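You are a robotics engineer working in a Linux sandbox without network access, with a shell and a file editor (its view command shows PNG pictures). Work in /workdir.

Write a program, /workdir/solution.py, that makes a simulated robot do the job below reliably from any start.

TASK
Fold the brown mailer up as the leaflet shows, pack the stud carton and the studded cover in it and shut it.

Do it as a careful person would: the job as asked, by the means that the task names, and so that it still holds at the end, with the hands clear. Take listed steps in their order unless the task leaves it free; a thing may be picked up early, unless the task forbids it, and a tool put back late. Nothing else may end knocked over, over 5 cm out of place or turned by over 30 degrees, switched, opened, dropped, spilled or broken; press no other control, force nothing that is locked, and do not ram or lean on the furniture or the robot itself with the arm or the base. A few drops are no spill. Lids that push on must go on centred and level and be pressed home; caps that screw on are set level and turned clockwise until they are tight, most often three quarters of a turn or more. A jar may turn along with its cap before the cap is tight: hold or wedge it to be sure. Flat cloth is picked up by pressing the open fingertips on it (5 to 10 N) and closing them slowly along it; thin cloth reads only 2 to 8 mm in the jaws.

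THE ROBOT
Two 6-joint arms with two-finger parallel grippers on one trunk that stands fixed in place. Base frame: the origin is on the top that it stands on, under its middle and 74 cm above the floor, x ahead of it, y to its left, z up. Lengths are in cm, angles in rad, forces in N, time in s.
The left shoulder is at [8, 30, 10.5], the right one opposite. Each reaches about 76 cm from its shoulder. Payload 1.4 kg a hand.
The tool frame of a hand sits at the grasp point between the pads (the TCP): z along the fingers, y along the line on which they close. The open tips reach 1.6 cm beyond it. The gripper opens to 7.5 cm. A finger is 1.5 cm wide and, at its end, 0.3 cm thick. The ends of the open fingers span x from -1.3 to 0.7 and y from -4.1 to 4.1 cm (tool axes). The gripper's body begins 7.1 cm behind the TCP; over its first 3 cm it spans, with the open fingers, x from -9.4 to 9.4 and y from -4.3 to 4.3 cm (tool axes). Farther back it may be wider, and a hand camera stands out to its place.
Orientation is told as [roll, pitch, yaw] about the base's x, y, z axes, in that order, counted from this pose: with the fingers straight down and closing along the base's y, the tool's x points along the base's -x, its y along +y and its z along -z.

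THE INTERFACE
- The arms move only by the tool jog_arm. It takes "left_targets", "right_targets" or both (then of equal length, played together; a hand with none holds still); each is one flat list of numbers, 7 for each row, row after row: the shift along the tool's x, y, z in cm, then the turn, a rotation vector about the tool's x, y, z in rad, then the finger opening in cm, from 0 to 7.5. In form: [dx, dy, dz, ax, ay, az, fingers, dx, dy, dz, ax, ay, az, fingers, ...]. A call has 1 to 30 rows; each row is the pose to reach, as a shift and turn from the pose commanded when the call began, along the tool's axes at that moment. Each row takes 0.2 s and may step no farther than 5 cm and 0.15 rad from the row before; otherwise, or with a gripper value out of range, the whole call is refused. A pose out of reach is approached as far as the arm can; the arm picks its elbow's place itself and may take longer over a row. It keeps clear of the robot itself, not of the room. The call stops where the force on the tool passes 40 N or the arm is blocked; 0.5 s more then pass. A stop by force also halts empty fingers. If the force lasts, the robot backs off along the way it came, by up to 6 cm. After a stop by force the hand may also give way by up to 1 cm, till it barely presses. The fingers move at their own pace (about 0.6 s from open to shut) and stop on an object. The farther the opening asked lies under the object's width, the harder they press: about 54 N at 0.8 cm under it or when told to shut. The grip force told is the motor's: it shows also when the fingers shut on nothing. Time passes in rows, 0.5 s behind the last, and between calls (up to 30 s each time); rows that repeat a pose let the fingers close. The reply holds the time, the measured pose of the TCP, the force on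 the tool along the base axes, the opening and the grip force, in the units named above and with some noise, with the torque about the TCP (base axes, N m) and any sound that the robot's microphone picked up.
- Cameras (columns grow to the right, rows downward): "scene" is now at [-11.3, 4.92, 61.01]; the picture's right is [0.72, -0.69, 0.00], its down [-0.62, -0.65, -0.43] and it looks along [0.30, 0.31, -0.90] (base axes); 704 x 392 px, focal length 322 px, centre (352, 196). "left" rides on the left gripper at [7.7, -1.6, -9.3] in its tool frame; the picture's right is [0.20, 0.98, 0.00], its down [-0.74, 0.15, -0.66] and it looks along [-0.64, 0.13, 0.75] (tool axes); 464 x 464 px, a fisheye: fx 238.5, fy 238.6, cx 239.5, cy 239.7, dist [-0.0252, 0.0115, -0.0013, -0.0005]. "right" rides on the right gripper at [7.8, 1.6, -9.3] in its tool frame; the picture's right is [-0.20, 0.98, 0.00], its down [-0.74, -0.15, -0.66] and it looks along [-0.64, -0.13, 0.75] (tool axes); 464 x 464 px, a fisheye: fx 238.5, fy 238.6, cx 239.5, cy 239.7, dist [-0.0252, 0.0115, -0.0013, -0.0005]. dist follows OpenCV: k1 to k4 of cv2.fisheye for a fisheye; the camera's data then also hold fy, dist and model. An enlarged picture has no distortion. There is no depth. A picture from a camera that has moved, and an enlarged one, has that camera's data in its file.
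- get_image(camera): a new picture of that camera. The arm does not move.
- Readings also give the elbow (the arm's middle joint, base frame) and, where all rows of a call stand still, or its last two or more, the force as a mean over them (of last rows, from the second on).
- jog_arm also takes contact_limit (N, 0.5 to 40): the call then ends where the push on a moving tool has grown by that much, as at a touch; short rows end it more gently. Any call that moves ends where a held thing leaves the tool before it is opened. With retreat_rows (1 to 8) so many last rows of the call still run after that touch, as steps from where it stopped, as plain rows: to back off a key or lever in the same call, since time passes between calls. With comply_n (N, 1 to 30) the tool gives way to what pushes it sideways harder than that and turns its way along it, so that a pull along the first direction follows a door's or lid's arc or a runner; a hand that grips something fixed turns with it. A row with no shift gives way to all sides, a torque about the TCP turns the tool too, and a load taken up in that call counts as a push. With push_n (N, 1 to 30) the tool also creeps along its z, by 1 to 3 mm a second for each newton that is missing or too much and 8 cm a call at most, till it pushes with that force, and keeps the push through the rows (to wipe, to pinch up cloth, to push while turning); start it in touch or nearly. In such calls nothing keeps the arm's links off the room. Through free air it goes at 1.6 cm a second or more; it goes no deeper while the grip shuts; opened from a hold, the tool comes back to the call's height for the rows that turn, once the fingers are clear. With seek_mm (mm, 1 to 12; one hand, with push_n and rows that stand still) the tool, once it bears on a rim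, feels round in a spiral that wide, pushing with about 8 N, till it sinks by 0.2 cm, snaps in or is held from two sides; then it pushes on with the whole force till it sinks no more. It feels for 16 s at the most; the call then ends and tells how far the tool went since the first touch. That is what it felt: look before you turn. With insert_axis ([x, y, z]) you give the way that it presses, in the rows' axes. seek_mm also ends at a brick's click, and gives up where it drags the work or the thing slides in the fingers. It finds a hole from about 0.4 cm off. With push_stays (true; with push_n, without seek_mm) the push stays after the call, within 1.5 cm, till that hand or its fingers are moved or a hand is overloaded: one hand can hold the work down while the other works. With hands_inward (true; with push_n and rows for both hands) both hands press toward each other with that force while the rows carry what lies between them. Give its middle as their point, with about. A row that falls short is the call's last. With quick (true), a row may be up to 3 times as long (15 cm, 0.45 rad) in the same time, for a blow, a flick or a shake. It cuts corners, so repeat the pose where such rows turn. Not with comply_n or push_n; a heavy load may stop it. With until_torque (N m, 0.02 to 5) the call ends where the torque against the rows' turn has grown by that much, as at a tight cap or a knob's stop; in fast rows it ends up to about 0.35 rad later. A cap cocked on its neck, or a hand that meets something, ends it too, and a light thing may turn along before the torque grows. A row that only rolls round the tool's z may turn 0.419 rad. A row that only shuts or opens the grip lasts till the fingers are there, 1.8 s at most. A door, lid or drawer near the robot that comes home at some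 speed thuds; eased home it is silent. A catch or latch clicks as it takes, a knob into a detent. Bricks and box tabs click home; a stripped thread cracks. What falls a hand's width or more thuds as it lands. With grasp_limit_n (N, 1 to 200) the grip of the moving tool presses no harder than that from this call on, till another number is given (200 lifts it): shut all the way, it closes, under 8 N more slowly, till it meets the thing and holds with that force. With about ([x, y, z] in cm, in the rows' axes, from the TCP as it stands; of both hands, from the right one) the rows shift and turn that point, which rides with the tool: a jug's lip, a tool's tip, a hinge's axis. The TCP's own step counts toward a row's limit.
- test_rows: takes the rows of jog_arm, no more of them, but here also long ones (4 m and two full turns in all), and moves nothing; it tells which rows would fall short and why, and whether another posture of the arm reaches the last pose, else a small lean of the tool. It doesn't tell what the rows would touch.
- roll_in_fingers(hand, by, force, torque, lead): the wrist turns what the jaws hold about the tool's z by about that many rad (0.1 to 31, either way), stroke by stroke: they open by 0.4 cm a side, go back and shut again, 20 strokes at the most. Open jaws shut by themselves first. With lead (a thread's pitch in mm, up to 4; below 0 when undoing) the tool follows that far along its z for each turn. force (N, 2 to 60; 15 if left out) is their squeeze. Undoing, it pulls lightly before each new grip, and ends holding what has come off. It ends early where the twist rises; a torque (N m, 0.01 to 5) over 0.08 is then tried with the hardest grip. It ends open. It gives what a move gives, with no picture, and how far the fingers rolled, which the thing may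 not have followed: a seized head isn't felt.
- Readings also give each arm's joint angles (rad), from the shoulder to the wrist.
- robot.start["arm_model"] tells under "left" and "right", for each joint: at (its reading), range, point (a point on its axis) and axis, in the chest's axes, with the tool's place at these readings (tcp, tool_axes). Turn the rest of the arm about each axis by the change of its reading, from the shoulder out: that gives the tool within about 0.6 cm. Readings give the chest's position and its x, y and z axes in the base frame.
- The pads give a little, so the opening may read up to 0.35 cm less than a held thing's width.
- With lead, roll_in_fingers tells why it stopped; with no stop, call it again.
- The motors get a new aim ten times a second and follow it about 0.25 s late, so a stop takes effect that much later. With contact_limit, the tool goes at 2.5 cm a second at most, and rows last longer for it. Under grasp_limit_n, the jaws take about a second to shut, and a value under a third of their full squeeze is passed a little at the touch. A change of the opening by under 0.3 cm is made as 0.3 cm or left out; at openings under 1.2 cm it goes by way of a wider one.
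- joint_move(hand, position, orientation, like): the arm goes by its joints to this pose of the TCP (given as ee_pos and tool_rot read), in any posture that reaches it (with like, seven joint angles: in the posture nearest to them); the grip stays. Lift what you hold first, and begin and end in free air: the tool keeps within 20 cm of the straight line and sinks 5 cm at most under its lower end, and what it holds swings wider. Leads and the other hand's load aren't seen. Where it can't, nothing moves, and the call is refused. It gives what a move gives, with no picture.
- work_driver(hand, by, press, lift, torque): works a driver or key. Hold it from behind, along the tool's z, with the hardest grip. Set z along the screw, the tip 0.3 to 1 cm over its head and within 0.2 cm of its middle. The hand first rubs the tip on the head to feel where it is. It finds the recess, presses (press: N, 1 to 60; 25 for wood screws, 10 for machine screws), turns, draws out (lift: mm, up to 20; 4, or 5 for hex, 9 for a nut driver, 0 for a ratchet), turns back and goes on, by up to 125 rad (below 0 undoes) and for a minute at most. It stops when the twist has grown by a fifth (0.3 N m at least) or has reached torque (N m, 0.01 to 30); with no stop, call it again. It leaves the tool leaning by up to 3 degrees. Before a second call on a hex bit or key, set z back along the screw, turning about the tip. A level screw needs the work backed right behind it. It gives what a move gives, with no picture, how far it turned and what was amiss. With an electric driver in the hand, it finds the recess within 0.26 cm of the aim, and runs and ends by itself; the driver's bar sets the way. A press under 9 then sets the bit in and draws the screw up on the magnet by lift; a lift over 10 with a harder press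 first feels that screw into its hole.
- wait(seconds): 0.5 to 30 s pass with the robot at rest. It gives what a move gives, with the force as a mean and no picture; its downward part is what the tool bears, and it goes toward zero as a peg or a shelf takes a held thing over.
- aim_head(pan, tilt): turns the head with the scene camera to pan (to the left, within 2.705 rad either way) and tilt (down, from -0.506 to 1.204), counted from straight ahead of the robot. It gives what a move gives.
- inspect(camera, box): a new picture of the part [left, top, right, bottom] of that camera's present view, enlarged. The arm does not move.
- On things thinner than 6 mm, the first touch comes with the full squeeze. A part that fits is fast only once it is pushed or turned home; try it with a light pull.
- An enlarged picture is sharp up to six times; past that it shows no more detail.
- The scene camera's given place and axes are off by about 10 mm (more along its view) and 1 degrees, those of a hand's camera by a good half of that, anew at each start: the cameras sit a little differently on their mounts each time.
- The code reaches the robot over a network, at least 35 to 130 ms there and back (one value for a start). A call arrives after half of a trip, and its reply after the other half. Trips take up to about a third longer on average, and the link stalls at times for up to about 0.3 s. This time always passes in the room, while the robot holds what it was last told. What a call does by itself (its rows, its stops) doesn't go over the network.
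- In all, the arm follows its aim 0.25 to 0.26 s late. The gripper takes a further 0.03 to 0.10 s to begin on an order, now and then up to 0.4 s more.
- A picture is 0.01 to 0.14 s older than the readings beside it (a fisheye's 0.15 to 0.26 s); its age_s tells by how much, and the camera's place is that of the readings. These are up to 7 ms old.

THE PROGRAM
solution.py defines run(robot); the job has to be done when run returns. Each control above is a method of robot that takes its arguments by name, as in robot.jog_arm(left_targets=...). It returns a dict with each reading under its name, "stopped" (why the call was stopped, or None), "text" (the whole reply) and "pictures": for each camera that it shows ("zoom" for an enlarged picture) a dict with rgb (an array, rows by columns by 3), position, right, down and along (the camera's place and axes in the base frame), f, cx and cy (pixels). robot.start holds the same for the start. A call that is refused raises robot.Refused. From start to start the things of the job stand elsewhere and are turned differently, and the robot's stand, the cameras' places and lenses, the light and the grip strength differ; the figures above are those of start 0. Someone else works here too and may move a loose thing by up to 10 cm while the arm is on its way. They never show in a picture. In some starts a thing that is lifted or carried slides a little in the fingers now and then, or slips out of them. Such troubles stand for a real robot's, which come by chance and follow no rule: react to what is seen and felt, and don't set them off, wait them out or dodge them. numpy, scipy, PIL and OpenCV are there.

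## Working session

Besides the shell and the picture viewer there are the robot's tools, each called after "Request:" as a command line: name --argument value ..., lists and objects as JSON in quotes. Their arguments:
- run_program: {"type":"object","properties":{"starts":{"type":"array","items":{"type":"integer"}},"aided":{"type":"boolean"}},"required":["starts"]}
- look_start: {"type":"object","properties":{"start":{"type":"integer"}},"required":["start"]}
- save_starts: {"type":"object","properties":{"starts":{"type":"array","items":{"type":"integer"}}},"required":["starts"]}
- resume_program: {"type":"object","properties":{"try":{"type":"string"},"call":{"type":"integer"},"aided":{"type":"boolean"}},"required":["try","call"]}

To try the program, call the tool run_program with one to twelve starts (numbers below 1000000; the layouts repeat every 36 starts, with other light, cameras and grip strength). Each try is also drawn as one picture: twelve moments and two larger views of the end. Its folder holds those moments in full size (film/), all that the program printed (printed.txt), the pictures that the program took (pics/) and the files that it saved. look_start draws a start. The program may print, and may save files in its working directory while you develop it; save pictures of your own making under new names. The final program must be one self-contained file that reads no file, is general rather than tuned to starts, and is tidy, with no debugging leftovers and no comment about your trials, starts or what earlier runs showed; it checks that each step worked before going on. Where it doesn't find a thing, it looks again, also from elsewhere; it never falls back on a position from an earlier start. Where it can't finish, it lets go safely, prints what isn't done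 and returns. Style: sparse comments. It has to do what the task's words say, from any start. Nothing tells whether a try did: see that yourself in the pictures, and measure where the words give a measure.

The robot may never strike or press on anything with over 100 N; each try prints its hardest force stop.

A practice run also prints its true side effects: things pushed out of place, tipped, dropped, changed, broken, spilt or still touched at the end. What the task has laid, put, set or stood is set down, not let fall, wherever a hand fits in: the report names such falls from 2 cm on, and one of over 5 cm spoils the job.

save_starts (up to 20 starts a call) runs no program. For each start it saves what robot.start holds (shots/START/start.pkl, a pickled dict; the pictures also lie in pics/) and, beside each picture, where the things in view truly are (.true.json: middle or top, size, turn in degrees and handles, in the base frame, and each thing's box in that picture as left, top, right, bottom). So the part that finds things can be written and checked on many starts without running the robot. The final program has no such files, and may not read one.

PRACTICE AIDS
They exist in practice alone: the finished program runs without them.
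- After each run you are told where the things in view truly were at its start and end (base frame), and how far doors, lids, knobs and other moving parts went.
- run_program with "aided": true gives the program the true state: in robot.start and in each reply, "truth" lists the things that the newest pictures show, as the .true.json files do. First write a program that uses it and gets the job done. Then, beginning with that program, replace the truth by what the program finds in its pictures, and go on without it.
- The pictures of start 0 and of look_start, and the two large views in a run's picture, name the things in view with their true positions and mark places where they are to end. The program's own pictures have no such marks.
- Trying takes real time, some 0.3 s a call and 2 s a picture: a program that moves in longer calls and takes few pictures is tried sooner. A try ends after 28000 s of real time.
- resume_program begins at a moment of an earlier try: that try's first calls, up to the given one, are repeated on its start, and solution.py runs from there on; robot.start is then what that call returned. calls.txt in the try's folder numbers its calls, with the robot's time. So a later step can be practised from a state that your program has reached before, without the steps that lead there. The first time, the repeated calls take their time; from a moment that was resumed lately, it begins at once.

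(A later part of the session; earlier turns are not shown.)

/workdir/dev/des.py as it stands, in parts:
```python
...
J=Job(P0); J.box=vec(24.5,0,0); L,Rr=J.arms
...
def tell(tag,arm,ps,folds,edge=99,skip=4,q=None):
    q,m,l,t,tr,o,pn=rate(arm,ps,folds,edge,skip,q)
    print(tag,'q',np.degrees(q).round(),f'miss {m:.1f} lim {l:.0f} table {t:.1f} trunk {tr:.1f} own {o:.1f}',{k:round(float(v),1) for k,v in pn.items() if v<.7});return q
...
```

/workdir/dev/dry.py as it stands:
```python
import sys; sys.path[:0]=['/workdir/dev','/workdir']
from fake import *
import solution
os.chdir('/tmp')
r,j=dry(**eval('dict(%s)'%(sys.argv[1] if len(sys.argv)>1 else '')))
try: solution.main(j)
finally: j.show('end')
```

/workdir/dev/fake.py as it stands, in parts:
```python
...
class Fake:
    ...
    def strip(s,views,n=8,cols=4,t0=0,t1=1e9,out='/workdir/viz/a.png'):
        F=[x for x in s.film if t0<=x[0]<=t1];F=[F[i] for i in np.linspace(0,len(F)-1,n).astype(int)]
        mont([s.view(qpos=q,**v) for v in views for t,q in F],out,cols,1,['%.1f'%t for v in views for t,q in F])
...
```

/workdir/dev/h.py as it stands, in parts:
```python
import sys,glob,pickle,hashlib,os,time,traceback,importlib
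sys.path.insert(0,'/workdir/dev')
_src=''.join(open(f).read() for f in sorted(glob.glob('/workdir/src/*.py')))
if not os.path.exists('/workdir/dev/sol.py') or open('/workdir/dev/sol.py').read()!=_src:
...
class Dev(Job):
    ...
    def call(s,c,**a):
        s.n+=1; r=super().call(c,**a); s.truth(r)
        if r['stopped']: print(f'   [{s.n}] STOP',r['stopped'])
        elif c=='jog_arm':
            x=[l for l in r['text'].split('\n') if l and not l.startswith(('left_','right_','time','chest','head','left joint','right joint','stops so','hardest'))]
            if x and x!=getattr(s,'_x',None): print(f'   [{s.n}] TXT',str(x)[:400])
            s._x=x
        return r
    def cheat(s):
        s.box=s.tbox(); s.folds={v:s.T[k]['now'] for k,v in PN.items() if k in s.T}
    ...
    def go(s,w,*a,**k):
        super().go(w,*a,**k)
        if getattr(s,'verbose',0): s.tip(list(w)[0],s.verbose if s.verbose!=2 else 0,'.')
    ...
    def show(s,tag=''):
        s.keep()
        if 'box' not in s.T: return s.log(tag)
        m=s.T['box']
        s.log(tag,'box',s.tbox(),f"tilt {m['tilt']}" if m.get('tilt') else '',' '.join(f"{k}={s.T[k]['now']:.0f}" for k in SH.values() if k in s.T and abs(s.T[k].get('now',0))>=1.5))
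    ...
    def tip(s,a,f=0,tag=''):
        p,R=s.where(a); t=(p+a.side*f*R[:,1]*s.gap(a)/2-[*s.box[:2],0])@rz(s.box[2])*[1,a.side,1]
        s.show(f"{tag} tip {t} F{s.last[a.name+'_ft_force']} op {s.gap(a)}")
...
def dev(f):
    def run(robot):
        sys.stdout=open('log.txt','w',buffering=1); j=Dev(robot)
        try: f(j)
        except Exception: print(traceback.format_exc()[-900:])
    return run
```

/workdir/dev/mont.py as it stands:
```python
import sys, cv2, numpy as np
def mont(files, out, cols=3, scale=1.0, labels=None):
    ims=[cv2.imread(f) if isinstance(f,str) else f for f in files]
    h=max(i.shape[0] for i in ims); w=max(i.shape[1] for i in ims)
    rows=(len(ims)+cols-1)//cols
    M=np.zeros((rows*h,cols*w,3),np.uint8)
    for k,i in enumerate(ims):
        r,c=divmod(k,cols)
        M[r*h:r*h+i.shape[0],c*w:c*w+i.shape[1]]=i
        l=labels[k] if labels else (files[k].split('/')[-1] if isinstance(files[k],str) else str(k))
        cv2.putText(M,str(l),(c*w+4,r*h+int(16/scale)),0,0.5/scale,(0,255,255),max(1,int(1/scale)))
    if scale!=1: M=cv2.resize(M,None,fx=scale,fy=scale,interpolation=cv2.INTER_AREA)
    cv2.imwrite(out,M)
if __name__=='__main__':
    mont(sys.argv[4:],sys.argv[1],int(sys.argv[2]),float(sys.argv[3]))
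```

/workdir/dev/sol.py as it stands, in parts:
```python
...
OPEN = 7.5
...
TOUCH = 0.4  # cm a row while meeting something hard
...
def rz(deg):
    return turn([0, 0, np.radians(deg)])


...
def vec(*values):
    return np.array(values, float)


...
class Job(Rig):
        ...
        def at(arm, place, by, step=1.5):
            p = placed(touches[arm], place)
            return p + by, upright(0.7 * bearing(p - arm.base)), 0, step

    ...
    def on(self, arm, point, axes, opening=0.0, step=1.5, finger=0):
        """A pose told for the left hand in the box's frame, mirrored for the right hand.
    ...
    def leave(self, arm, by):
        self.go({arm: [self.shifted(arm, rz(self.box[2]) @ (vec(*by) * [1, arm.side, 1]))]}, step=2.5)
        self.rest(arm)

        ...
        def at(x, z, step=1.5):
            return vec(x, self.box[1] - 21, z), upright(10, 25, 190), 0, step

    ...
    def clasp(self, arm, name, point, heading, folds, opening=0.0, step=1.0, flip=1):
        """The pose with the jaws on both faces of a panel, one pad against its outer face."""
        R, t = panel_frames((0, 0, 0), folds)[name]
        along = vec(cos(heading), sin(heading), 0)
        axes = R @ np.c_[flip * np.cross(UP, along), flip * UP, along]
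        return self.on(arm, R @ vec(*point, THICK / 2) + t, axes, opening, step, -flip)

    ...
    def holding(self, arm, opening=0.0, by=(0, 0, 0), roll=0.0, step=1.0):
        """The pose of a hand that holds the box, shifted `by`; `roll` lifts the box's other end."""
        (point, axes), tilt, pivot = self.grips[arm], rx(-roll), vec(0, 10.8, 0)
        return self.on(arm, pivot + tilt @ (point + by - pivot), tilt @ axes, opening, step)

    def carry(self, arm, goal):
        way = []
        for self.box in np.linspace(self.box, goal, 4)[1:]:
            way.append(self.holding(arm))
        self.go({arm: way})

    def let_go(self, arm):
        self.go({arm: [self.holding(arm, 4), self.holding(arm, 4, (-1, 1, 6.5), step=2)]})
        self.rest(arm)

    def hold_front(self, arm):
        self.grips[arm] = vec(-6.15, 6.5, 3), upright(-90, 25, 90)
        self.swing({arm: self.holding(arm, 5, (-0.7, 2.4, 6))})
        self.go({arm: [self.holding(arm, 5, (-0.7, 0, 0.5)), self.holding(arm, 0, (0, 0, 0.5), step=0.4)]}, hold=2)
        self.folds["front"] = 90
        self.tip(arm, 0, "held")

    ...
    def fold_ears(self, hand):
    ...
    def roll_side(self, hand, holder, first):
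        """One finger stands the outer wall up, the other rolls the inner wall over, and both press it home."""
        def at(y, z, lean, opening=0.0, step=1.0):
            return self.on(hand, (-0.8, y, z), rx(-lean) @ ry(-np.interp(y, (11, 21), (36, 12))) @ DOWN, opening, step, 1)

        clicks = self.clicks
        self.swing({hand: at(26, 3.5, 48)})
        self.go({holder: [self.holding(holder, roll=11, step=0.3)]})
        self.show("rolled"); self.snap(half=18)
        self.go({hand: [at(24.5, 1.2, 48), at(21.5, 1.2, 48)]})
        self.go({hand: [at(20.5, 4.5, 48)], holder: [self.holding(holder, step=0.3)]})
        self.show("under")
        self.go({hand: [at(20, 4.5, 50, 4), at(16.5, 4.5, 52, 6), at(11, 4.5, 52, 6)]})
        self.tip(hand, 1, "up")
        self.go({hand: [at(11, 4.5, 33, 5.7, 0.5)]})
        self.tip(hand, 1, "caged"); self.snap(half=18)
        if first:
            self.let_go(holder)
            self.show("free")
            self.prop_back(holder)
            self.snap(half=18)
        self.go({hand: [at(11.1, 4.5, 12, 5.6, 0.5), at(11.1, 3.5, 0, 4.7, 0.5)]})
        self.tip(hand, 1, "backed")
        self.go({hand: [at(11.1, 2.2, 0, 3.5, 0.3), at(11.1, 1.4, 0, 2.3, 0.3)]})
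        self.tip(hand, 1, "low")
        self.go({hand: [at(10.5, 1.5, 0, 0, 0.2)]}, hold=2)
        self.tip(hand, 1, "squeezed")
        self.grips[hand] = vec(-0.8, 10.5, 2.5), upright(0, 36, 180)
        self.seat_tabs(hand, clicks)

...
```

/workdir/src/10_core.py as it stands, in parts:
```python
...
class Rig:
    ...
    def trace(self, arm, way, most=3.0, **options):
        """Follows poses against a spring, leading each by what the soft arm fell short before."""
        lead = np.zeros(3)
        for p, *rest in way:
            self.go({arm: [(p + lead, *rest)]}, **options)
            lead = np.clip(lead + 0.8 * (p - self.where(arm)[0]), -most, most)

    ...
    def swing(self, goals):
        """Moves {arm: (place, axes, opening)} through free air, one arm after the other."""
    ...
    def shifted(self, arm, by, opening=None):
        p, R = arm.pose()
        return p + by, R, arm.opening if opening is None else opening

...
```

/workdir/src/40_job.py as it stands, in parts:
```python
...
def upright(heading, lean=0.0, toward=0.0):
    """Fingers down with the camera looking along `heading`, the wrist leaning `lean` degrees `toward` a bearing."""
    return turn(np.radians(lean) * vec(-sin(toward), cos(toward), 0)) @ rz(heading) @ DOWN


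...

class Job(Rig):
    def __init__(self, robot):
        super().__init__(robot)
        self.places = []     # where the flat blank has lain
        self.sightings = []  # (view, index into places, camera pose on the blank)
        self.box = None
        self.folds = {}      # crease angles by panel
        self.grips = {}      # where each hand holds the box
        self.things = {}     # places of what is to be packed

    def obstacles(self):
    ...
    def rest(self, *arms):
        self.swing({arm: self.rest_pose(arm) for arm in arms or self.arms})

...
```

View /workdir/viz/a.png

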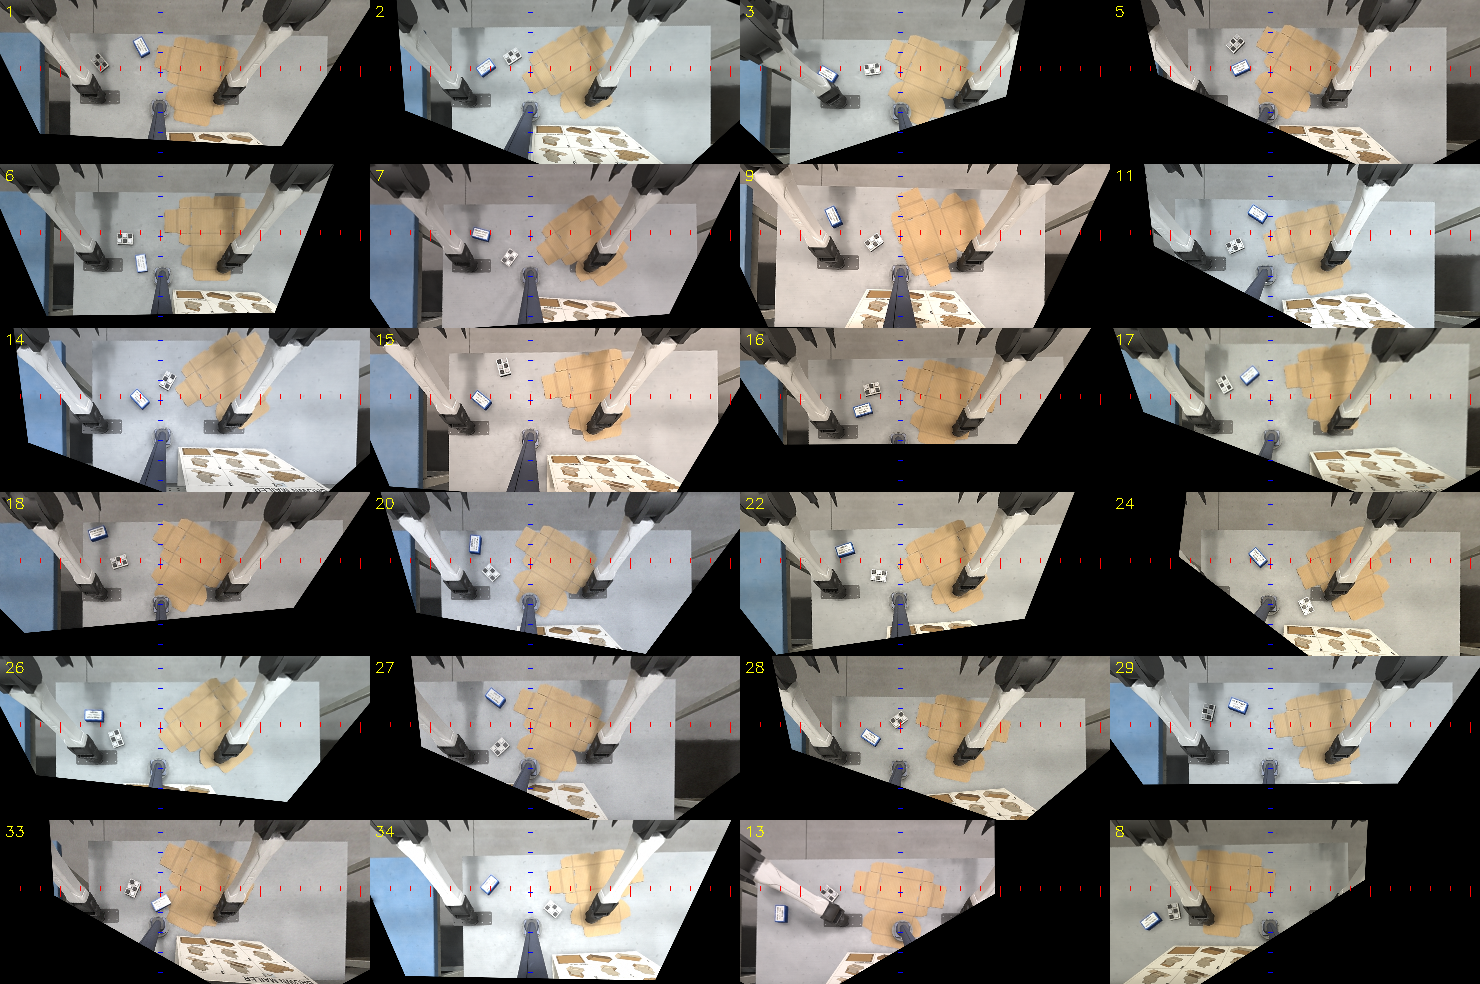

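```bash
cd /workdir; for s in 2 8; do sed -n '/MARK square/,$p' runs/063_start$s/log.txt | grep "^\[" | cut -c1-150; done; sed -n '/MARK square/,/MARK side R/p' runs/063_start13/log.txt | sed 's/F\[[^]]*\]//' | cut -c1-190
```

```text
[277] MARK square t=439 box [27.6  1.8  0. ]  
[281] tipped box [27.9  1.7  1. ] tilt 7 LID=-2
[283] on pad box [27.9  1.7  1. ] tilt 6 LID=-2
[284] gripped tip [-8.24  6.36  2.97] F[-0.7, 0.0, -1.6] op 0.0 box [30.9  1.7 -2. ]  
[229] MARK square t=344 box [27.7  1.   0. ]  
[233] tipped box [28.   0.9  0. ] tilt 7 LID=-2
[235] on pad box [28.   0.9  0. ] tilt 7 LID=-2
[236] gripped tip [-7.81  6.38  3.51] F[-0.2, -0.6, -0.5] op 0.79 box [30.6  0.6 -1. ] tilt 7 FW=16 BW=4
[239] over tip [-3.35  5.86  3.29] F[-2.5, 0.6, 3.6] op 0.23 box [26.5  0.1 -1. ] tilt 2 FW=141 BW=2 lFE=-10 rFE=-10
[241] front box [28.7 -3.1  0. ]  FW=82
[245] LOOK 0.029 err [-0.08  0.27  0.56] moved [ 0.95 -0.83  0.56] FW=83/82 0.4s
[245] MARK front t=402 box [28.7 -3.1  0. ]  FW=82
[248] lifted box [28.7 -2.8  2. ] tilt 12 FW=82
[249] forked box [28.7 -2.8  2. ] tilt 12 FW=82
[250] gripped tip [ 8.47 13.28  4.41] F[-0.9, -1.0, -1.8] op 0.39 box [27.6 -2.2  0. ] tilt 9 FW=82 BW=4 lBE=32 LID=5 lWG=11
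[251] 35 box [26.8 -2.   0. ] tilt 17 FW=82 BW=14 lBE=30
[235] MARK square t=356 box [28.2  1.3  0. ]  
[239] tipped box [28.4  1.3  0. ] tilt 11 
[241] on pad box [28.3  1.3  0. ] tilt 8 
   [242] STOP stopped in row 15 (left hand): the held thing left the tool; the commanded pose is now the measured one
[243] gripped tip [-7.75  6.37  3.44]  op 0.55 box [30.   1.5  1. ] tilt 5 FW=34
[246] over tip [-3.27  6.08  2.86]  op 0.5 box [28.5  1.   1. ]  FW=136 lFE=-2 rFE=-2
[248] front box [28.6 -1.8  1. ]  FW=80
[252] LOOK 0.034 err [-0.05  0.24 -0.06] moved [0.39 0.44 0.94]  0.4s
[252] MARK front t=411 box [28.6 -1.8  1. ]  FW=80
[255] lifted box [28.7 -1.5  3. ] tilt 10 FW=79
[256] forked box [28.7 -1.8  3. ] tilt 10 FW=79
[257] gripped tip [ 8.58 13.29  4.34]  op 0.24 box [28.2 -1.9  4. ] tilt 8 FW=79 BW=4 lBE=37
[258] 35 box [27.8 -2.3  7. ] tilt 15 FW=79 BW=15 lBE=26
[261] (65, 22, 2.3) tip [ 5.36 13.76  5.87]  op 0.26 box [28.1 -2.2  8. ] tilt 10 FW=79 BW=50 lBE=16 lOW=2
[262] (90, 0, 2.6, 0.2) tip [ 5.19 14.13  5.75]  op 0.26 box [27.4 -2.9  4. ] tilt 9 FW=79 BW=76 lOW=2
[263] (115, -24, 1.6, 0.7) tip [ 5.88 13.55  5.72]  op 0.24 box [ 25.4  -5.3 -10. ] tilt 8 FW=79 BW=103 lBE=-12
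[264] (132, -24, 0.5, 1) tip [ 4.73 13.64  4.22]  op 0.24 box [25.  -7.8 -7. ] tilt 2 FW=79 BW=124 lBE=-15
[265] (148, -22, 0.3, 1) tip [ 3.91 13.24  4.11]  op 0.24 box [25.4 -8.5 -6. ] tilt 5 FW=79 BW=138 lBE=-15
[267] back at rest box [ 24.7  -6.9 -10. ] tilt 3 FW=79 BW=96 lBE=-8 lOW=2 lWG=3
[270] back box [ 24.5  -6.8 -10. ]  FW=79 BW=79
[273] LOOK 0.019 err [0.1  0.16 0.03] moved [ -2.4    2.36 -13.97] FW=83/79 BW=80/79 0.5s
[273] MARK back t=462 box [ 24.5  -6.8 -10. ]  FW=79 BW=79
[275] held tip [-6.29  6.61  3.35]  op 0.24 box [ 24.3  -6.8 -10. ]  FW=90 BW=76
[279] LOOK 0.022 err [0.39 0.25 2.  ] moved [ 0.99 -0.75  1.  ] FW=90/89 BW=77/75 0.3s
[282] back ear tip [3.61 8.28 1.65]  op 0.0 box [27.7  6.6  9. ] tilt 1 FW=88 BW=74 rBE=130
[283] back ear box [27.6  6.6  9. ] tilt 1 FW=88 BW=74 rBE=75
[286] front ear tip [-3.29  8.22  1.61]  op 0.0 box [27.8  6.9  9. ]  FW=88 BW=71 rFE=124 rBE=75
[287] front ear box [27.7  6.9  9. ]  FW=88 BW=71 rFE=72 rBE=75
[294] LOOK 0.020 err [0.16 0.09 0.06] moved [ 0.66 -0.01  1.06] FW=90/80 BW=73/71 0.3s
[294] MARK ears R t=524 box [27.5 -7.1 -7. ]  FW=80 BW=71 rFE=72 rBE=75
[296] held tip [-6.32  6.5   2.91]  op 0.24 box [27.5 -7.2 -8. ]  FW=91 BW=71 rFE=72 rBE=75
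[300] LOOK 0.082 err [0.04 0.1  0.43] moved [ 0.74 -0.2  -1.57] FW=90/89 BW=72/71 0.3s
[303] back ear tip [4.1  8.15 2.85]  op 0.0 box [ 27.8  -7.4 -10. ]  FW=89 BW=74 rFE=72 lBE=129 rBE=75
[304] back ear box [ 27.8  -7.4 -10. ]  FW=89 BW=71 rFE=71 lBE=75 rBE=75
[307] front ear tip [-3.02  8.12  2.45]  op 0.0 box [ 27.9  -7.5 -11. ]  FW=89 BW=71 lFE=135 rFE=71 lBE=75 rBE=75
[308] front ear box [ 27.8  -7.4 -11. ]  FW=89 BW=71 lFE=78 rFE=71 lBE=75 rBE=75
[312] LOOK 0.084 err [0.08 0.11 0.75] moved [ 0.14 -0.09 -0.69] FW=90/89 BW=72/71 0.3s
[312] MARK ears L t=572 box [ 27.8  -7.4 -11. ]  FW=89 BW=71 lFE=78 rFE=71 lBE=75 rBE=75
[314] rolled box [ 28.1  -7.6 -11. ] tilt 10 FW=89 BW=71 lFE=78 rFE=72 lBE=75 rBE=75 rOW=10
[316] under box [ 28.4  -7.4 -12. ]  FW=89 BW=71 lFE=79 rFE=72 lBE=74 rBE=75 lOW=19 lWT=11 lIW=9
[317] up tip [-0.57 11.58  4.04]  op 6.02 box [ 28.6  -7.7 -13. ]  FW=89 BW=71 lFE=90 rFE=72 lBE=96 rBE=75 lOW=90 lWT=41 lIW=11
[318] caged tip [-0.26 11.23  4.98]  op 5.71 box [ 28.6  -7.7 -13. ]  FW=89 BW=71 lFE=90 rFE=72 lBE=99 rBE=75 lOW=90 lWT=54 lIW=14
[320] free box [ 28.6  -7.9 -13. ]  FW=87 BW=71 lFE=90 rFE=71 lBE=99 rBE=75 lOW=90 lWT=54 lIW=12
[322] propped tip [6.54 8.53 6.89]  op 0.0 box [ 27.9  -8.1 -17. ]  FW=83 BW=85 lFE=90 rFE=71 lBE=90 rBE=75 lOW=90 lWT=56 lIW=10
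[323] backed tip [-0.26 10.34  4.42]  op 4.73 box [ 27.9  -8.3 -17. ]  FW=84 BW=85 lFE=90 rFE=71 lBE=90 rBE=75 lOW=90 lWT=87 lIW=29
[324] low tip [-0.05 10.19  2.58]  op 2.21 box [ 27.9  -8.3 -17. ]  FW=85 BW=85 lFE=90 rFE=71 lBE=90 rBE=74 lOW=90 lWT=93 lIW=68
[325] squeezed tip [-0.09  9.4   2.72]  op 0.86 box [ 28.1  -9.1 -14. ] tilt 2 FW=83 BW=90 lFE=90 rFE=71 lBE=90 rBE=74 lOW=90 lWT=71 lIW=110
[327] light 9.5 tip [-0.95 10.52  3.75]  op 0.96 box [ 27.9  -7.3 -13. ] tilt 2 FW=83 BW=87 lFE=90 rFE=71 lBE=90 rBE=74 lOW=90 lWT=69 lIW=109
[328] slid 0 tip [-0.28 10.22  1.87]  op 0.96 box [ 28.1  -7.6 -13. ]  FW=84 BW=88 lFE=90 rFE=71 lBE=90 rBE=74 lOW=90 lWT=78 lIW=102
[330] light 4.6 tip [-0.82 10.43  3.82]  op 0.96 box [ 27.9  -7.4 -12. ]  FW=84 BW=88 lFE=90 rFE=71 lBE=90 rBE=74 lOW=90 lWT=78 lIW=103
   [331] TXT ['heard: click, click']
[331] slid 2 tip [-0.13 10.2   1.5 ]  op 0.96 box [ 27.9  -7.6 -13. ]  FW=88 BW=88 lFE=90 rFE=71 lBE=90 rBE=74 lOW=90 lWT=81 lIW=100
[333] held 56.6 tip [-0.83 10.48  2.5 ]  op 0.86 box [ 28.   -7.4 -13. ]  FW=88 BW=88 lFE=90 rFE=71 lBE=90 rBE=74 lOW=90 lWT=80 lIW=100
[339] LOOK 0.019 err [0.   0.32 0.26] moved [ 0.5   0.22 -0.74] FW=90/88 BW=89/88 0.2s
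[339] MARK side L t=639 box [27.5  6.9  7. ]  FW=88 BW=88 lFE=90 rFE=71 lBE=90 rBE=74 lOW=90 lWT=80 lIW=100
[341] rolled box [27.7  7.5  6. ] tilt 10 FW=88 BW=88 lFE=90 rFE=71 lBE=90 rBE=74 lOW=90 lWT=80 lIW=100
[343] under box [28.1  7.1  7. ] tilt 2 FW=88 BW=88 lFE=90 rFE=71 lBE=90 rBE=74 lOW=90 rOW=15 lWT=80 rWT=10 lIW=100 rIW=9
[344] up tip [-0.67 11.73  3.33]  op 6.0 box [28.1  8.2  8. ]  FW=88 BW=88 lFE=90 rFE=88 lBE=90 rBE=88 lOW=90 rOW=4 lWT=81 rWT=140 lIW=100 rIW=7
[345] caged tip [-0.6  11.36  3.83]  op 5.69 box [28.1  8.2  8. ]  FW=88 BW=88 lFE=90 rFE=84 lBE=90 rBE=84 lOW=90 rOW=4 lWT=80 rWT=138 lIW=100 rIW=7
[346] backed tip [-0.6  11.33  3.27]  op 4.7 box [28.1  8.2  8. ]  FW=88 BW=88 lFE=90 rFE=86 lBE=90 rBE=86 lOW=90 lWT=80 rWT=143 lIW=100 rIW=7
[347] low tip [-0.57 10.54  1.63]  op 2.3 box [28.1  8.1  8. ]  FW=88 BW=88 lFE=90 rFE=103 lBE=90 rBE=103 lOW=90 lWT=80 rWT=157 lIW=100 rIW=11
[348] squeezed tip [-0.86 10.31  1.23]  op 0.22 box [28.2  7.7  8. ] tilt 1 FW=87 BW=88 lFE=90 rFE=89 lBE=90 rBE=75 lOW=90 lWT=80 rWT=88 lIW=100 rIW=5
[350] light 9.2 tip [-1.04 10.44  3.34]  op 0.29 box [28.2  7.5  8. ]  FW=87 BW=88 lFE=90 rFE=88 lBE=90 rBE=75 lOW=90 lWT=80 rWT=88 lIW=101 rIW=5
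[351] slid 2 tip [-0.22 10.17  0.96]  op 0.29 box [28.2  7.6  8. ]  FW=91 BW=88 lFE=90 rFE=89 lBE=90 rBE=75 lOW=90 lWT=80 rWT=88 lIW=101 rIW=5
[353] light 9.0 tip [-0.96 10.48  3.17]  op 0.26 box [28.2  7.4  8. ]  FW=91 BW=88 lFE=90 rFE=89 lBE=90 rBE=75 lOW=90 lWT=80 rWT=88 lIW=101 rIW=5
[354] slid 2 tip [-0.3  10.31  1.01]  op 0.29 box [28.2  7.5  8. ]  FW=91 BW=88 lFE=90 rFE=89 lBE=90 rBE=75 lOW=90 lWT=80 rWT=88 lIW=101 rIW=5
[356] light 9.1 tip [-1.07 10.58  3.27]  op 0.29 box [28.1  7.3  8. ]  FW=91 BW=88 lFE=90 rFE=89 lBE=90 rBE=75 lOW=90 lWT=80 rWT=88 lIW=101 rIW=5
[357] slid 2 tip [-0.4  10.3   0.71]  op 0.29 box [28.2  7.5  8. ] tilt 1 FW=91 BW=88 lFE=90 rFE=90 lBE=90 rBE=75 lOW=90 lWT=79 rWT=88 lIW=101 rIW=5
[359] light 8.2 tip [-0.97 10.45  3.24]  op 0.26 box [28.1  7.4  8. ]  FW=91 BW=88 lFE=90 rFE=89 lBE=90 rBE=75 lOW=90 lWT=79 rWT=88 lIW=101 rIW=5
[360] slid 2 tip [-0.3  10.29  0.74]  op 0.29 box [28.2  7.5  8. ] tilt 1 FW=91 BW=88 lFE=90 rFE=89 lBE=90 rBE=75 lOW=90 lWT=79 rWT=88 lIW=101 rIW=5
[362] light 24.9 tip [-1.01 10.56  3.34]  op 0.24 box [28.1  7.3  7. ]  FW=91 BW=88 lFE=90 rFE=89 lBE=90 rBE=75 lOW=90 lWT=79 rWT=88 lIW=101 rIW=5
[363] slid 2 tip [-0.52 10.11  2.71]  op 0.24 box [28.3  7.7  9. ] tilt 1 FW=91 BW=88 lFE=90 rFE=90 lBE=90 rBE=75 lOW=90 lWT=79 rWT=88 lIW=101 rIW=5
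[365] held 56.9 tip [-0.95 10.46  1.78]  op 0.22 box [28.3  7.5  8. ] tilt 1 FW=91 BW=88 lFE=90 rFE=88 lBE=90 rBE=75 lOW=90 lWT=79 rWT=88 lIW=101 rIW=5
[373] LOOK 0.111 err [-0.04 -0.72  3.14] moved [-3.24  0.98 24.14] FW=90/90 BW=88/88 0.3s
[373] MARK side R t=734 box [24.8 -2.3 21. ]  FW=90 BW=88 lFE=90 rFE=68 lBE=90 rBE=75 lOW=90 rOW=2 lWT=78 rWT=88 lIW=101 rIW=5
```

```bash
cd /workdir; python3 dev/mont.py viz/a.png 3 0.8 runs/063_start13/v{273,279,312,339,373}L.png runs/063_start2/v085L.png
```

```text
(no output)
```

View /workdir/viz/a.png

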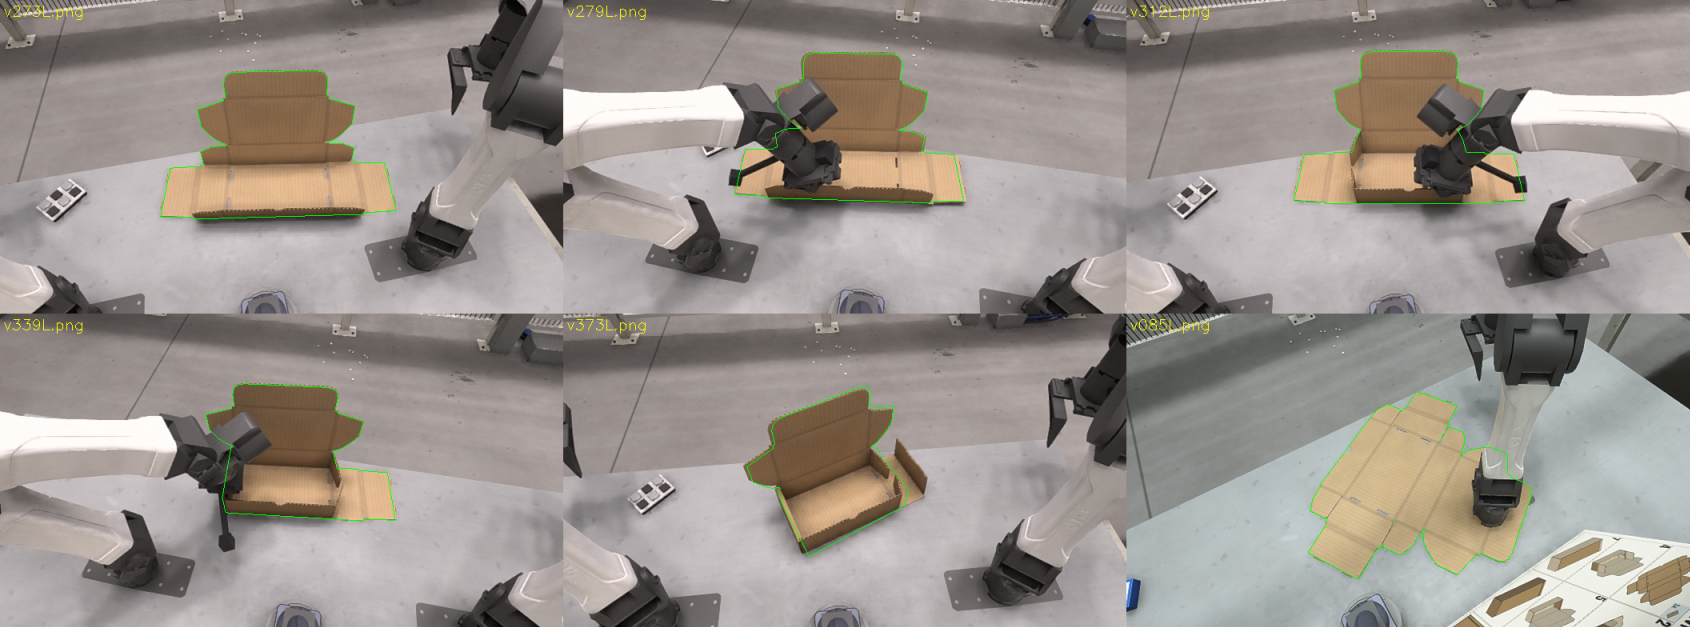

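```bash
cd /workdir; cat > dev/ed.py <<'E'
import re,glob
def F(k): return glob.glob(f'/workdir/src/{k}*.py')[0] if k[0].isdigit() else '/workdir/'+k
def sub(k,a,b,n=1):
    f=F(k); s=open(f).read(); assert a in s,(f,a); open(f,'w').write(s.replace(a,b) if n==0 else s.replace(a,b,n))
def put(text,after=None):
    """replaces (or adds after another) each def in text"""
    ind=re.match(r' *',text.lstrip('\n'))[0]
    for part in re.split(rf'\n+(?={ind}def )','\n'+text.strip('\n'))[1:]:
        name=re.search(r'def (\w+)',part)[1]
        for nm in (name,after):
            hit=[(f,m) for f in sorted(glob.glob('/workdir/src/*.py')) for m in [re.search(rf'^{ind}def {nm}\(.*\n(\n*{ind} +.*\n)*',open(f).read(),re.M)] if m]
            if hit:
                f,m=hit[0]; s=m.string
                open(f,'w').write(s[:m.start()]+part+'\n'+s[m.end():] if nm==name else s[:m.end()]+'\n'*(1 if ind else 2)+part+'\n'+s[m.end():]); break
        else: raise Exception(name)
        after=name
def drop(name,ind='    '):
    for f in glob.glob('/workdir/src/*.py'):
        s=open(f).read(); m=re.search(rf'\n+{ind}def {name}\(.*\n(\n*{ind} +.*\n)*',s)
        if m: open(f,'w').write(s[:m.start()]+'\n'+s[m.end():]); return
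    raise Exception(name)
E
cat > /tmp/e.py <<'E'
import sys; sys.path.insert(0,'/workdir/dev')
from ed import *
drop('press')
put('''
    def raise_front(self, hand, helper):
        """Tips the blank over the table's edge to get hold of the front wall, and creases that wall."""
        def wall(angle, opening=0.0, shift=(0, 0, 0.3), step=1.0):
            p, *rest = self.clasp(hand, "front", (-9.3, 6.5), -30, {"front": angle}, opening, step)
            return p + rz(self.box[2]) @ shift, *rest

        def flap(z, step=2.5):
            return self.on(helper, (27, 1, z), upright(-30, 50, 150), 0, step)

        def floor(z, step=2.5):
            return self.on(helper, (3, 6, z), upright(-40, 20, 130), 0, step)

        pivot = self.edge - self.box[0]
        self.swing({helper: flap(4), hand: wall(66, OPEN, (-5.6, 0, 1))})
        self.go({hand: [wall(66, OPEN, (-5.6, 0, -2.2))], helper: [flap(1)]})
        self.go({helper: [flap(np.interp(pivot, (9, 18), (-4, -2.8)), 0.3)]})
        self.show("tipped")
        self.go({hand: [wall(50, OPEN, (-1.2, 0, -1.7), 0.6)]})
        self.tip(hand, -1, "in")
        self.go({helper: [flap(0, 0.3), flap(5), floor(6), floor(3), floor(-0.7, TOUCH)]})
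        self.tip(hand, -1, "on pad")
        self.go({hand: [wall(50, 4, (-0.3, 0, 0), 0.3), wall(50, step=0.3)]}, hold=3)
        self.tip(hand, 0, "gripped")
        self.leave(helper, (0, 0, 5))
        self.box = vec(26.5, -1, 0)
        self.go({hand: [wall(angle) for angle in np.linspace(60, 146, 9)]})
        self.call("wait", seconds=6)
        self.tip(hand, 0, "over")
        self.go({hand: [wall(angle) for angle in (125, 105, 88)]})
        self.grips[hand] = FRONT_GRIP
        self.folds["front"] = 90

    def raise_back(self, hand, holder):
        """Lifts one side of the blank to get hold of a back ear, and creases the back wall by that ear."""
        ear, begin, end = ("back ear", 1), self.box, vec(27, -9, 4)

        def wall(angle, bend, z, share=0.0, opening=0.0, out=0.0, step=1.0):
            self.box = begin + share * (end - begin)
            p, *rest = self.clasp(hand, ear, (9.3, 14.2), -114, {"back": angle, ear: bend}, opening, step, flip=-1)
            return p + rz(self.box[2]) @ vec(0.4 * out, out, z), *rest

        self.swing({hand: wall(0, 42, 3, opening=6, out=7.5)})
        self.go({holder: [self.holding(holder, roll=8, step=0.3)], hand: [wall(0, 38, -1.2, opening=6, out=7.5)]})
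        self.tip(hand, 1, "lifted")
        self.go({hand: [wall(0, 38, -1.2, opening=6, step=0.6)]})
        self.tip(hand, 1, "forked")
        self.go({holder: [self.holding(holder, step=0.3)], hand: [wall(0, 38, 0, opening=4, step=0.3)]})
        self.go({hand: [wall(0, 38, 0.3, step=0.3)]}, hold=3)
        self.tip(hand, 0, "gripped")
        self.go({hand: [wall(35, 30, 1.5)]})
        self.show("35")
        self.folds["back"] = 35
        self.let_go(holder)
        for key in [(65, 22, 2.3), (90, 0, 2.6, 0.2), (115, -24, 1.6, 0.7), (132, -24, 0.5, 1), (148, -22, 0.3, 1)]:
            self.go({hand: [wall(*key)]})
            self.tip(hand, 0, key)
        self.call("wait", seconds=6)
        self.go({hand: [wall(130, -24, 0.3, 1), wall(112, -24, 0.5, 1), wall(98, -22, 0.8, 1)]})
        self.go({hand: [self.shifted(hand, 0, 4)]})
        self.folds["back"] = 82
        self.leave(hand, (2, 4, 4))
        self.show("back")
''')
sub('50','self.grips[arm] = vec(-6.15, 6.5, 3), upright(-90, 25, 90)','self.grips[arm] = FRONT_GRIP')
sub('40','''

class Job(''','''

FRONT_GRIP = vec(-6.15, 6.5, 3), upright(-90, 25, 90)


class Job(''')
sub('50','''        self.go({hand: [at(20, 4.5, 50, 4), at(16.5, 4.5, 52, 6), at(11, 4.5, 52, 6)]})
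''','''        self.trace(hand, [at(20.3, 5.2, 50, 4), at(17.8, 5.4, 52, 6), at(14.2, 5.4, 52, 6), at(11.3, 4.6, 52, 6)], 1)
''')
E
python3 /tmp/e.py; cat > solution.py <<'E'
import sys; sys.path.insert(0,'/workdir/dev')
from h import *
def main(j):
    L,R=j.arms; j.edge=j.robot.m.geom('table').pos[0]*100+j.robot.m.geom('table').size[0]*100
    j.raise_front(R,L); j.carry(R,vec(27,-2,0)); j.raise_back(L,R); j.cheat()
    if j.edge<40:
        j.hold_front(L); j.carry(L,vec(27,1,18)); j.fold_ears(R); j.rest(R); j.carry(L,vec(27,-7,-8)); j.let_go(L); j.cheat()
        j.hold_front(R); j.fold_ears(L); j.roll_side(L,R,True)
run=dev(main)
E
(python3 dev/dry.py "box=(33,-1,0),edge=49" > /tmp/b.txt 2>&1 &  python3 dev/dry.py "box=(26,-1,0),edge=35.5,items=((21.5,30.5,90),(31.5,30.5,90))" > /tmp/a.txt 2>&1; wait); cat /tmp/b.txt /tmp/a.txt | sed 's/F\[0, 0, 0\]//' | cut -c1-180
```

```text
[4] t=14.2 tipped box [33.2 -1.  -0.5]  
        hits l.f0/FLAP:0.5 l.f1/FLAP:0.6 l.cam/LID:13.4
[5] t=15.9 in tip [-9.37  6.49  0.9 ]  op 7.5 box [33.2 -1.  -0.6]  
        hits l.cam/LID:10.9
[7] t=23.9 on pad tip [-9.44  6.67  0.64]  op 7.5 box [33.2 -1.  -0.5]  
        hits l.cam/LID:10.4 l.f0/FLAP:0.3 r.f0/FW:0.5 l.f0/floor:7.4 l.f1/floor:1.6
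[8] t=27.6 gripped tip [-8.18  6.5   2.93]  op 0.0 box [33.2 -1.1 -0.6]  
        hits l.f0/floor:6.7 l.f1/floor:1.0
[12] t=43.3 over tip [-3.4   6.43  2.22]  op -0.0 box [33.2 -1.1 -0.6]  
        hits l.f0/floor:5.7
[14] t=47.1 end box [33.2 -1.1 -0.6]  
Traceback (most recent call last):
  File "/workdir/dev/dry.py", line 6, in <module>
    try: solution.main(j)
         ~~~~~~~~~~~~~^^^
  File "/workdir/solution.py", line 5, in main
    j.raise_front(R,L); j.carry(R,vec(27,-2,0)); j.raise_back(L,R); j.cheat()
                                                 ~~~~~~~~~~~~^^^^^
  File "/workdir/dev/sol.py", line 1023, in raise_back
    self.swing({hand: wall(0, 42, 3, opening=6, out=7.5)})
    ~~~~~~~~~~^^^^^^^^^^^^^^^^^^^^^^^^^^^^^^^^^^^^^^^^^^^^
  File "/workdir/dev/sol.py", line 301, in swing
    raise Failed(f"the {arm.name} arm cannot reach {np.round(p, 1)}")
sol.Failed: the left arm cannot reach [39.3 16.7  7.9]
[4] t=14.8 tipped box [26.7 -1.  -1.6] tilt 14 
        hits l.f1/FLAP:0.1 l.cam/LID:11.6 r.f1/FW:3.4
[5] t=16.5 in tip [-9.06  5.91  1.6 ]  op 7.52 box [27.4 -1.  -1.7] tilt 25 
        hits r.f1/FW:3.3 l.cam/LID:10.5 r.f1/floor:2.8
[7] t=25.1 on pad tip [-9.22  6.7   0.74]  op 7.5 box [26.9 -1.3  0.6]  FW=25
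        hits r.f1/floor:2.2 l.cam/LID:6.2 r.f0'/FW:0.5 l.f1/floor:2.2 r.f0/FW:0.6 l.f0/floor:8.7
[8] t=28.8 gripped tip [-7.86  6.51  3.16]  op 0.24 box [26.9 -1.3  0.5]  FW=48
        hits l.f0/floor:7.8 l.f1/floor:1.5 r.f0/FW:11.9 r.f1/FW:14.3
[12] t=43.3 over tip [-3.37  6.27  2.98]  op 0.25 box [26.7 -1.2  0.3] tilt 5 FW=141 BW=5 lFE=-10 rFE=-10
        hits l.f0/floor:6.5 l.f1/floor:0.0 r.f0/FW:15.6 r.f1/FW:14.2 r.f0'/FW:0.8 r.f1'/FW:0.9
[14] t=47.1 end box [26.8 -2.4  0.2]  FW=90
        hits r.f0/FW:13.0 r.f0'/FW:6.8 r.f1/FW:15.3 r.f1'/FW:6.0
Traceback (most recent call last):
  File "/workdir/dev/dry.py", line 6, in <module>
    try: solution.main(j)
         ~~~~~~~~~~~~~^^^
  File "/workdir/solution.py", line 5, in main
    j.raise_front(R,L); j.carry(R,vec(27,-2,0)); j.raise_back(L,R); j.cheat()
                                                 ~~~~~~~~~~~~^^^^^
  File "/workdir/dev/sol.py", line 1023, in raise_back
    self.swing({hand: wall(0, 42, 3, opening=6, out=7.5)})
    ~~~~~~~~~~^^^^^^^^^^^^^^^^^^^^^^^^^^^^^^^^^^^^^^^^^^^^
  File "/workdir/dev/sol.py", line 301, in swing
    raise Failed(f"the {arm.name} arm cannot reach {np.round(p, 1)}")
sol.Failed: the left arm cannot reach [39.3 16.7  7.9]
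```

```bash
cd /workdir; cat > /tmp/d.py <<'E'
import sys; sys.path.insert(0,'/workdir/dev')
from des import *
ear=("back ear",1)
def wall(angle,bend,z,opening=0.,out=0.):
    p,*rest=J.clasp(L,ear,(9.3,14.2),-114,{"back":angle,ear:bend},opening,1,flip=-1)
    return p+rz(J.box[2])@vec(.4*out,out,z),*rest
for box in [(27,-2,0),(26,-5,8),(26,-7,10),(25,-7,15)]:
    J.box=vec(*box); print(box)
    for k in [(0,42,3,6,7.5),(0,38,-1.2,6,7.5),(0,38,0,0),(35,30,1.5),(65,22,2.3),(90,0,2.6)]:
        tell(k,L,wall(*k),{'front':90,'back':k[0],ear:k[1]},skip=6)
J.box=vec(27,-9,4)
for k in [(90,0,2.6),(115,-24,1.6),(132,-24,.5),(148,-22,.3)]: tell(k,L,wall(*k),{'front':83,'back':k[0],ear:k[1]},skip=6)
for x in (26,33):
  J.box=vec(x,-1,0)
  for o in [(40,50,140),(50,45,145),(-30,40,150)]:
    for z in (5,-4 if x<30 else -3): tell((x,o,z),L,J.on(L,(27,1,z),upright(*o)),{},edge=35.5 if x<30 else 49,skip=6)
E
python3 /tmp/d.py
```

```text
(27, -2, 0)
(0, 42, 3, 6, 7.5) q [  3.  57.  44.  87.  46. -21.] miss 11.7 lim 0 table 4.1 trunk 22.3 own 28.2 {}
(0, 38, -1.2, 6, 7.5) q [  2.  59.  56.  87.  43. -26.] miss 6.5 lim 0 table -0.7 trunk 22.4 own 25.6 {}
(0, 38, 0, 0) q [  9.  50.  75.  82.  39. -15.] miss 0.0 lim 5 table 1.7 trunk 22.1 own 22.0 {}
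(35, 30, 1.5) q [  9.  19. 109.  47.  38. -20.] miss 0.0 lim 34 table 6.3 trunk 22.1 own 15.5 {}
(65, 22, 2.3) q [  9.  -1. 132.  21.  35. -30.] miss 0.0 lim 32 table 4.6 trunk 20.2 own 13.3 {}
(90, 0, 2.6) q [  6.   3. 130.  34.  25. -75.] miss 0.0 lim 22 table 1.4 trunk 20.6 own 18.6 {}
(26, -5, 8)
(0, 42, 3, 6, 7.5) q [  3.  38.  81.  84.  42. -10.] miss 0.0 lim 3 table 5.4 trunk 22.3 own 20.7 {}
(0, 38, -1.2, 6, 7.5) q [  2.  42.  86.  78.  39. -15.] miss 0.0 lim 9 table 0.8 trunk 22.4 own 19.2 {}
(0, 38, 0, 0) q [11. 37. 97. 61. 36. -1.] miss 0.0 lim 26 table 1.7 trunk 22.0 own 18.7 {}
(35, 30, 1.5) q [ 13.   7. 125.  28.  40.  -1.] miss 0.0 lim 37 table 6.3 trunk 20.3 own 12.5 {}
(65, 22, 2.3) q [ 17. -13. 146.   4.  45. -10.] miss 0.0 lim 28 table 4.6 trunk 20.6 own 10.2 {}
(90, 0, 2.6) q [ 14. -12. 147.   5.  32. -46.] miss 0.0 lim 26 table 1.4 trunk 20.4 own 14.1 {}
(26, -7, 10)
(0, 42, 3, 6, 7.5) q [ 5. 34. 87. 78. 40. -5.] miss 0.0 lim 9 table 5.4 trunk 22.2 own 20.2 {}
(0, 38, -1.2, 6, 7.5) q [ 4. 39. 92. 71. 37. -9.] miss 0.0 lim 16 table 0.8 trunk 22.3 own 18.5 {}
(0, 38, 0, 0) q [ 13.  35. 101.  53.  35.   7.] miss 0.0 lim 32 table 1.7 trunk 22.0 own 18.7 {}
(35, 30, 1.5) q [ 17.   5. 129.  21.  43.   7.] miss 0.0 lim 39 table 6.3 trunk 19.9 own 12.9 {}
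(65, 22, 2.3) q [ 22. -14. 148.  -1.  50.  -3.] miss 0.0 lim 26 table 4.6 trunk 20.7 own 10.6 {}
(90, 0, 2.6) q [ 19. -14. 151.  -4.  37. -36.] miss 0.0 lim 23 table 1.4 trunk 20.6 own 13.8 {}
(25, -7, 15)
(0, 42, 3, 6, 7.5) q [  3.  25. 101.  70.  39.   0.] miss 0.0 lim 17 table 5.4 trunk 22.3 own 16.9 {}
(0, 38, -1.2, 6, 7.5) q [  2.  30. 107.  61.  36.  -4.] miss 0.0 lim 26 table 0.8 trunk 22.4 own 14.9 {}
(0, 38, 0, 0) q [ 13.  26. 115.  42.  34.  14.] miss 0.0 lim 31 table 1.7 trunk 22.0 own 15.9 {}
(35, 30, 1.5) q [ 18.  -4. 138.  14.  45.  14.] miss 0.0 lim 36 table 6.3 trunk 19.1 own 10.7 {}
(65, 22, 2.3) q [ 26. -24. 154.  -3.  57.   4.] miss 0.0 lim 19 table 4.6 trunk 18.3 own 8.6 {}
(90, 0, 2.6) q [ 23. -24. 158.  -8.  44. -28.] miss 0.0 lim 15 table 1.4 trunk 19.8 own 10.7 {}
(90, 0, 2.6) q [ 21.  -3. 140.  -1.  34. -41.] miss 0.0 lim 31 table 1.4 trunk 20.0 own 18.4 {}
(115, -24, 1.6) q [ 23.   2. 130.  24.  35. -88.] miss 0.0 lim 29 table 2.8 trunk 19.6 own 21.6 {}
(132, -24, 0.5) q [ 29.  -8. 146.   3.  45. -88.] miss 0.0 lim 28 table 3.0 trunk 18.4 own 17.8 {}
(148, -22, 0.3) q [ 35. -13. 161. -21.  56. -89.] miss 0.0 lim 13 table 3.2 trunk 15.5 own 14.3 {}
(26, (40, 50, 140), 5) q [ 24.  30. 100.   1.  78.  70.] miss 0.0 lim 47 table 6.7 trunk 20.5 own 38.0 {}
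(26, (40, 50, 140), -4) q [ 24.  41. 106. -16.  78.  70.] miss 0.0 lim 47 table 4.4 trunk 21.2 own 37.7 {'lid': -1.0, 'flap': -1.2, ('wing', 1): -1.1}
(26, (50, 45, 145), 5) q [26. 30. 97.  8. 84. 79.] miss 0.0 lim 38 table 6.7 trunk 20.1 own 38.2 {}
(26, (50, 45, 145), -4) q [ 26.  40. 103.  -8.  84.  79.] miss 0.0 lim 38 table 6.1 trunk 21.0 own 37.8 {'lid': -1.5, 'flap': -1.6, ('wing', 1): -0.8}
(26, (-30, 40, 150), 5) q [33. 37. 76. 27. 92.  2.] miss 0.0 lim 60 table 6.7 trunk 18.7 own 34.5 {}
(26, (-30, 40, 150), -4) q [33. 43. 87. 10. 92.  2.] miss 0.0 lim 73 table 2.2 trunk 19.3 own 34.6 {'back': -0.7, 'lid': -1.6, 'flap': -1.1}
(33, (40, 50, 140), 5) q [21. 44. 77. 11. 76. 68.] miss 0.0 lim 49 table 6.7 trunk 21.5 own 44.4 {}
(33, (40, 50, 140), -3) q [21. 51. 83. -3. 76. 68.] miss 0.0 lim 49 table 3.1 trunk 21.5 own 44.2 {'lid': -1.1, 'flap': -0.8, ('wing', 1): -0.3}
(33, (50, 45, 145), 5) q [22. 44. 73. 18. 81. 76.] miss 0.0 lim 41 table 6.7 trunk 21.4 own 44.5 {}
(33, (50, 45, 145), -3) q [22. 51. 80.  4. 81. 76.] miss 0.0 lim 41 table 3.2 trunk 21.4 own 44.2 {'lid': -1.3, 'flap': -1.1, ('wing', 1): 0.1}
(33, (-30, 40, 150), 5) q [29. 55. 45. 41. 89. -1.] miss 0.0 lim 41 table 6.7 trunk 20.5 own 40.4 {}
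(33, (-30, 40, 150), -3) q [29. 57. 59. 24. 89. -1.] miss 0.0 lim 56 table -0.9 trunk 20.5 own 40.4 {'back': -0.3, 'lid': -1.0, 'flap': -0.1}
```

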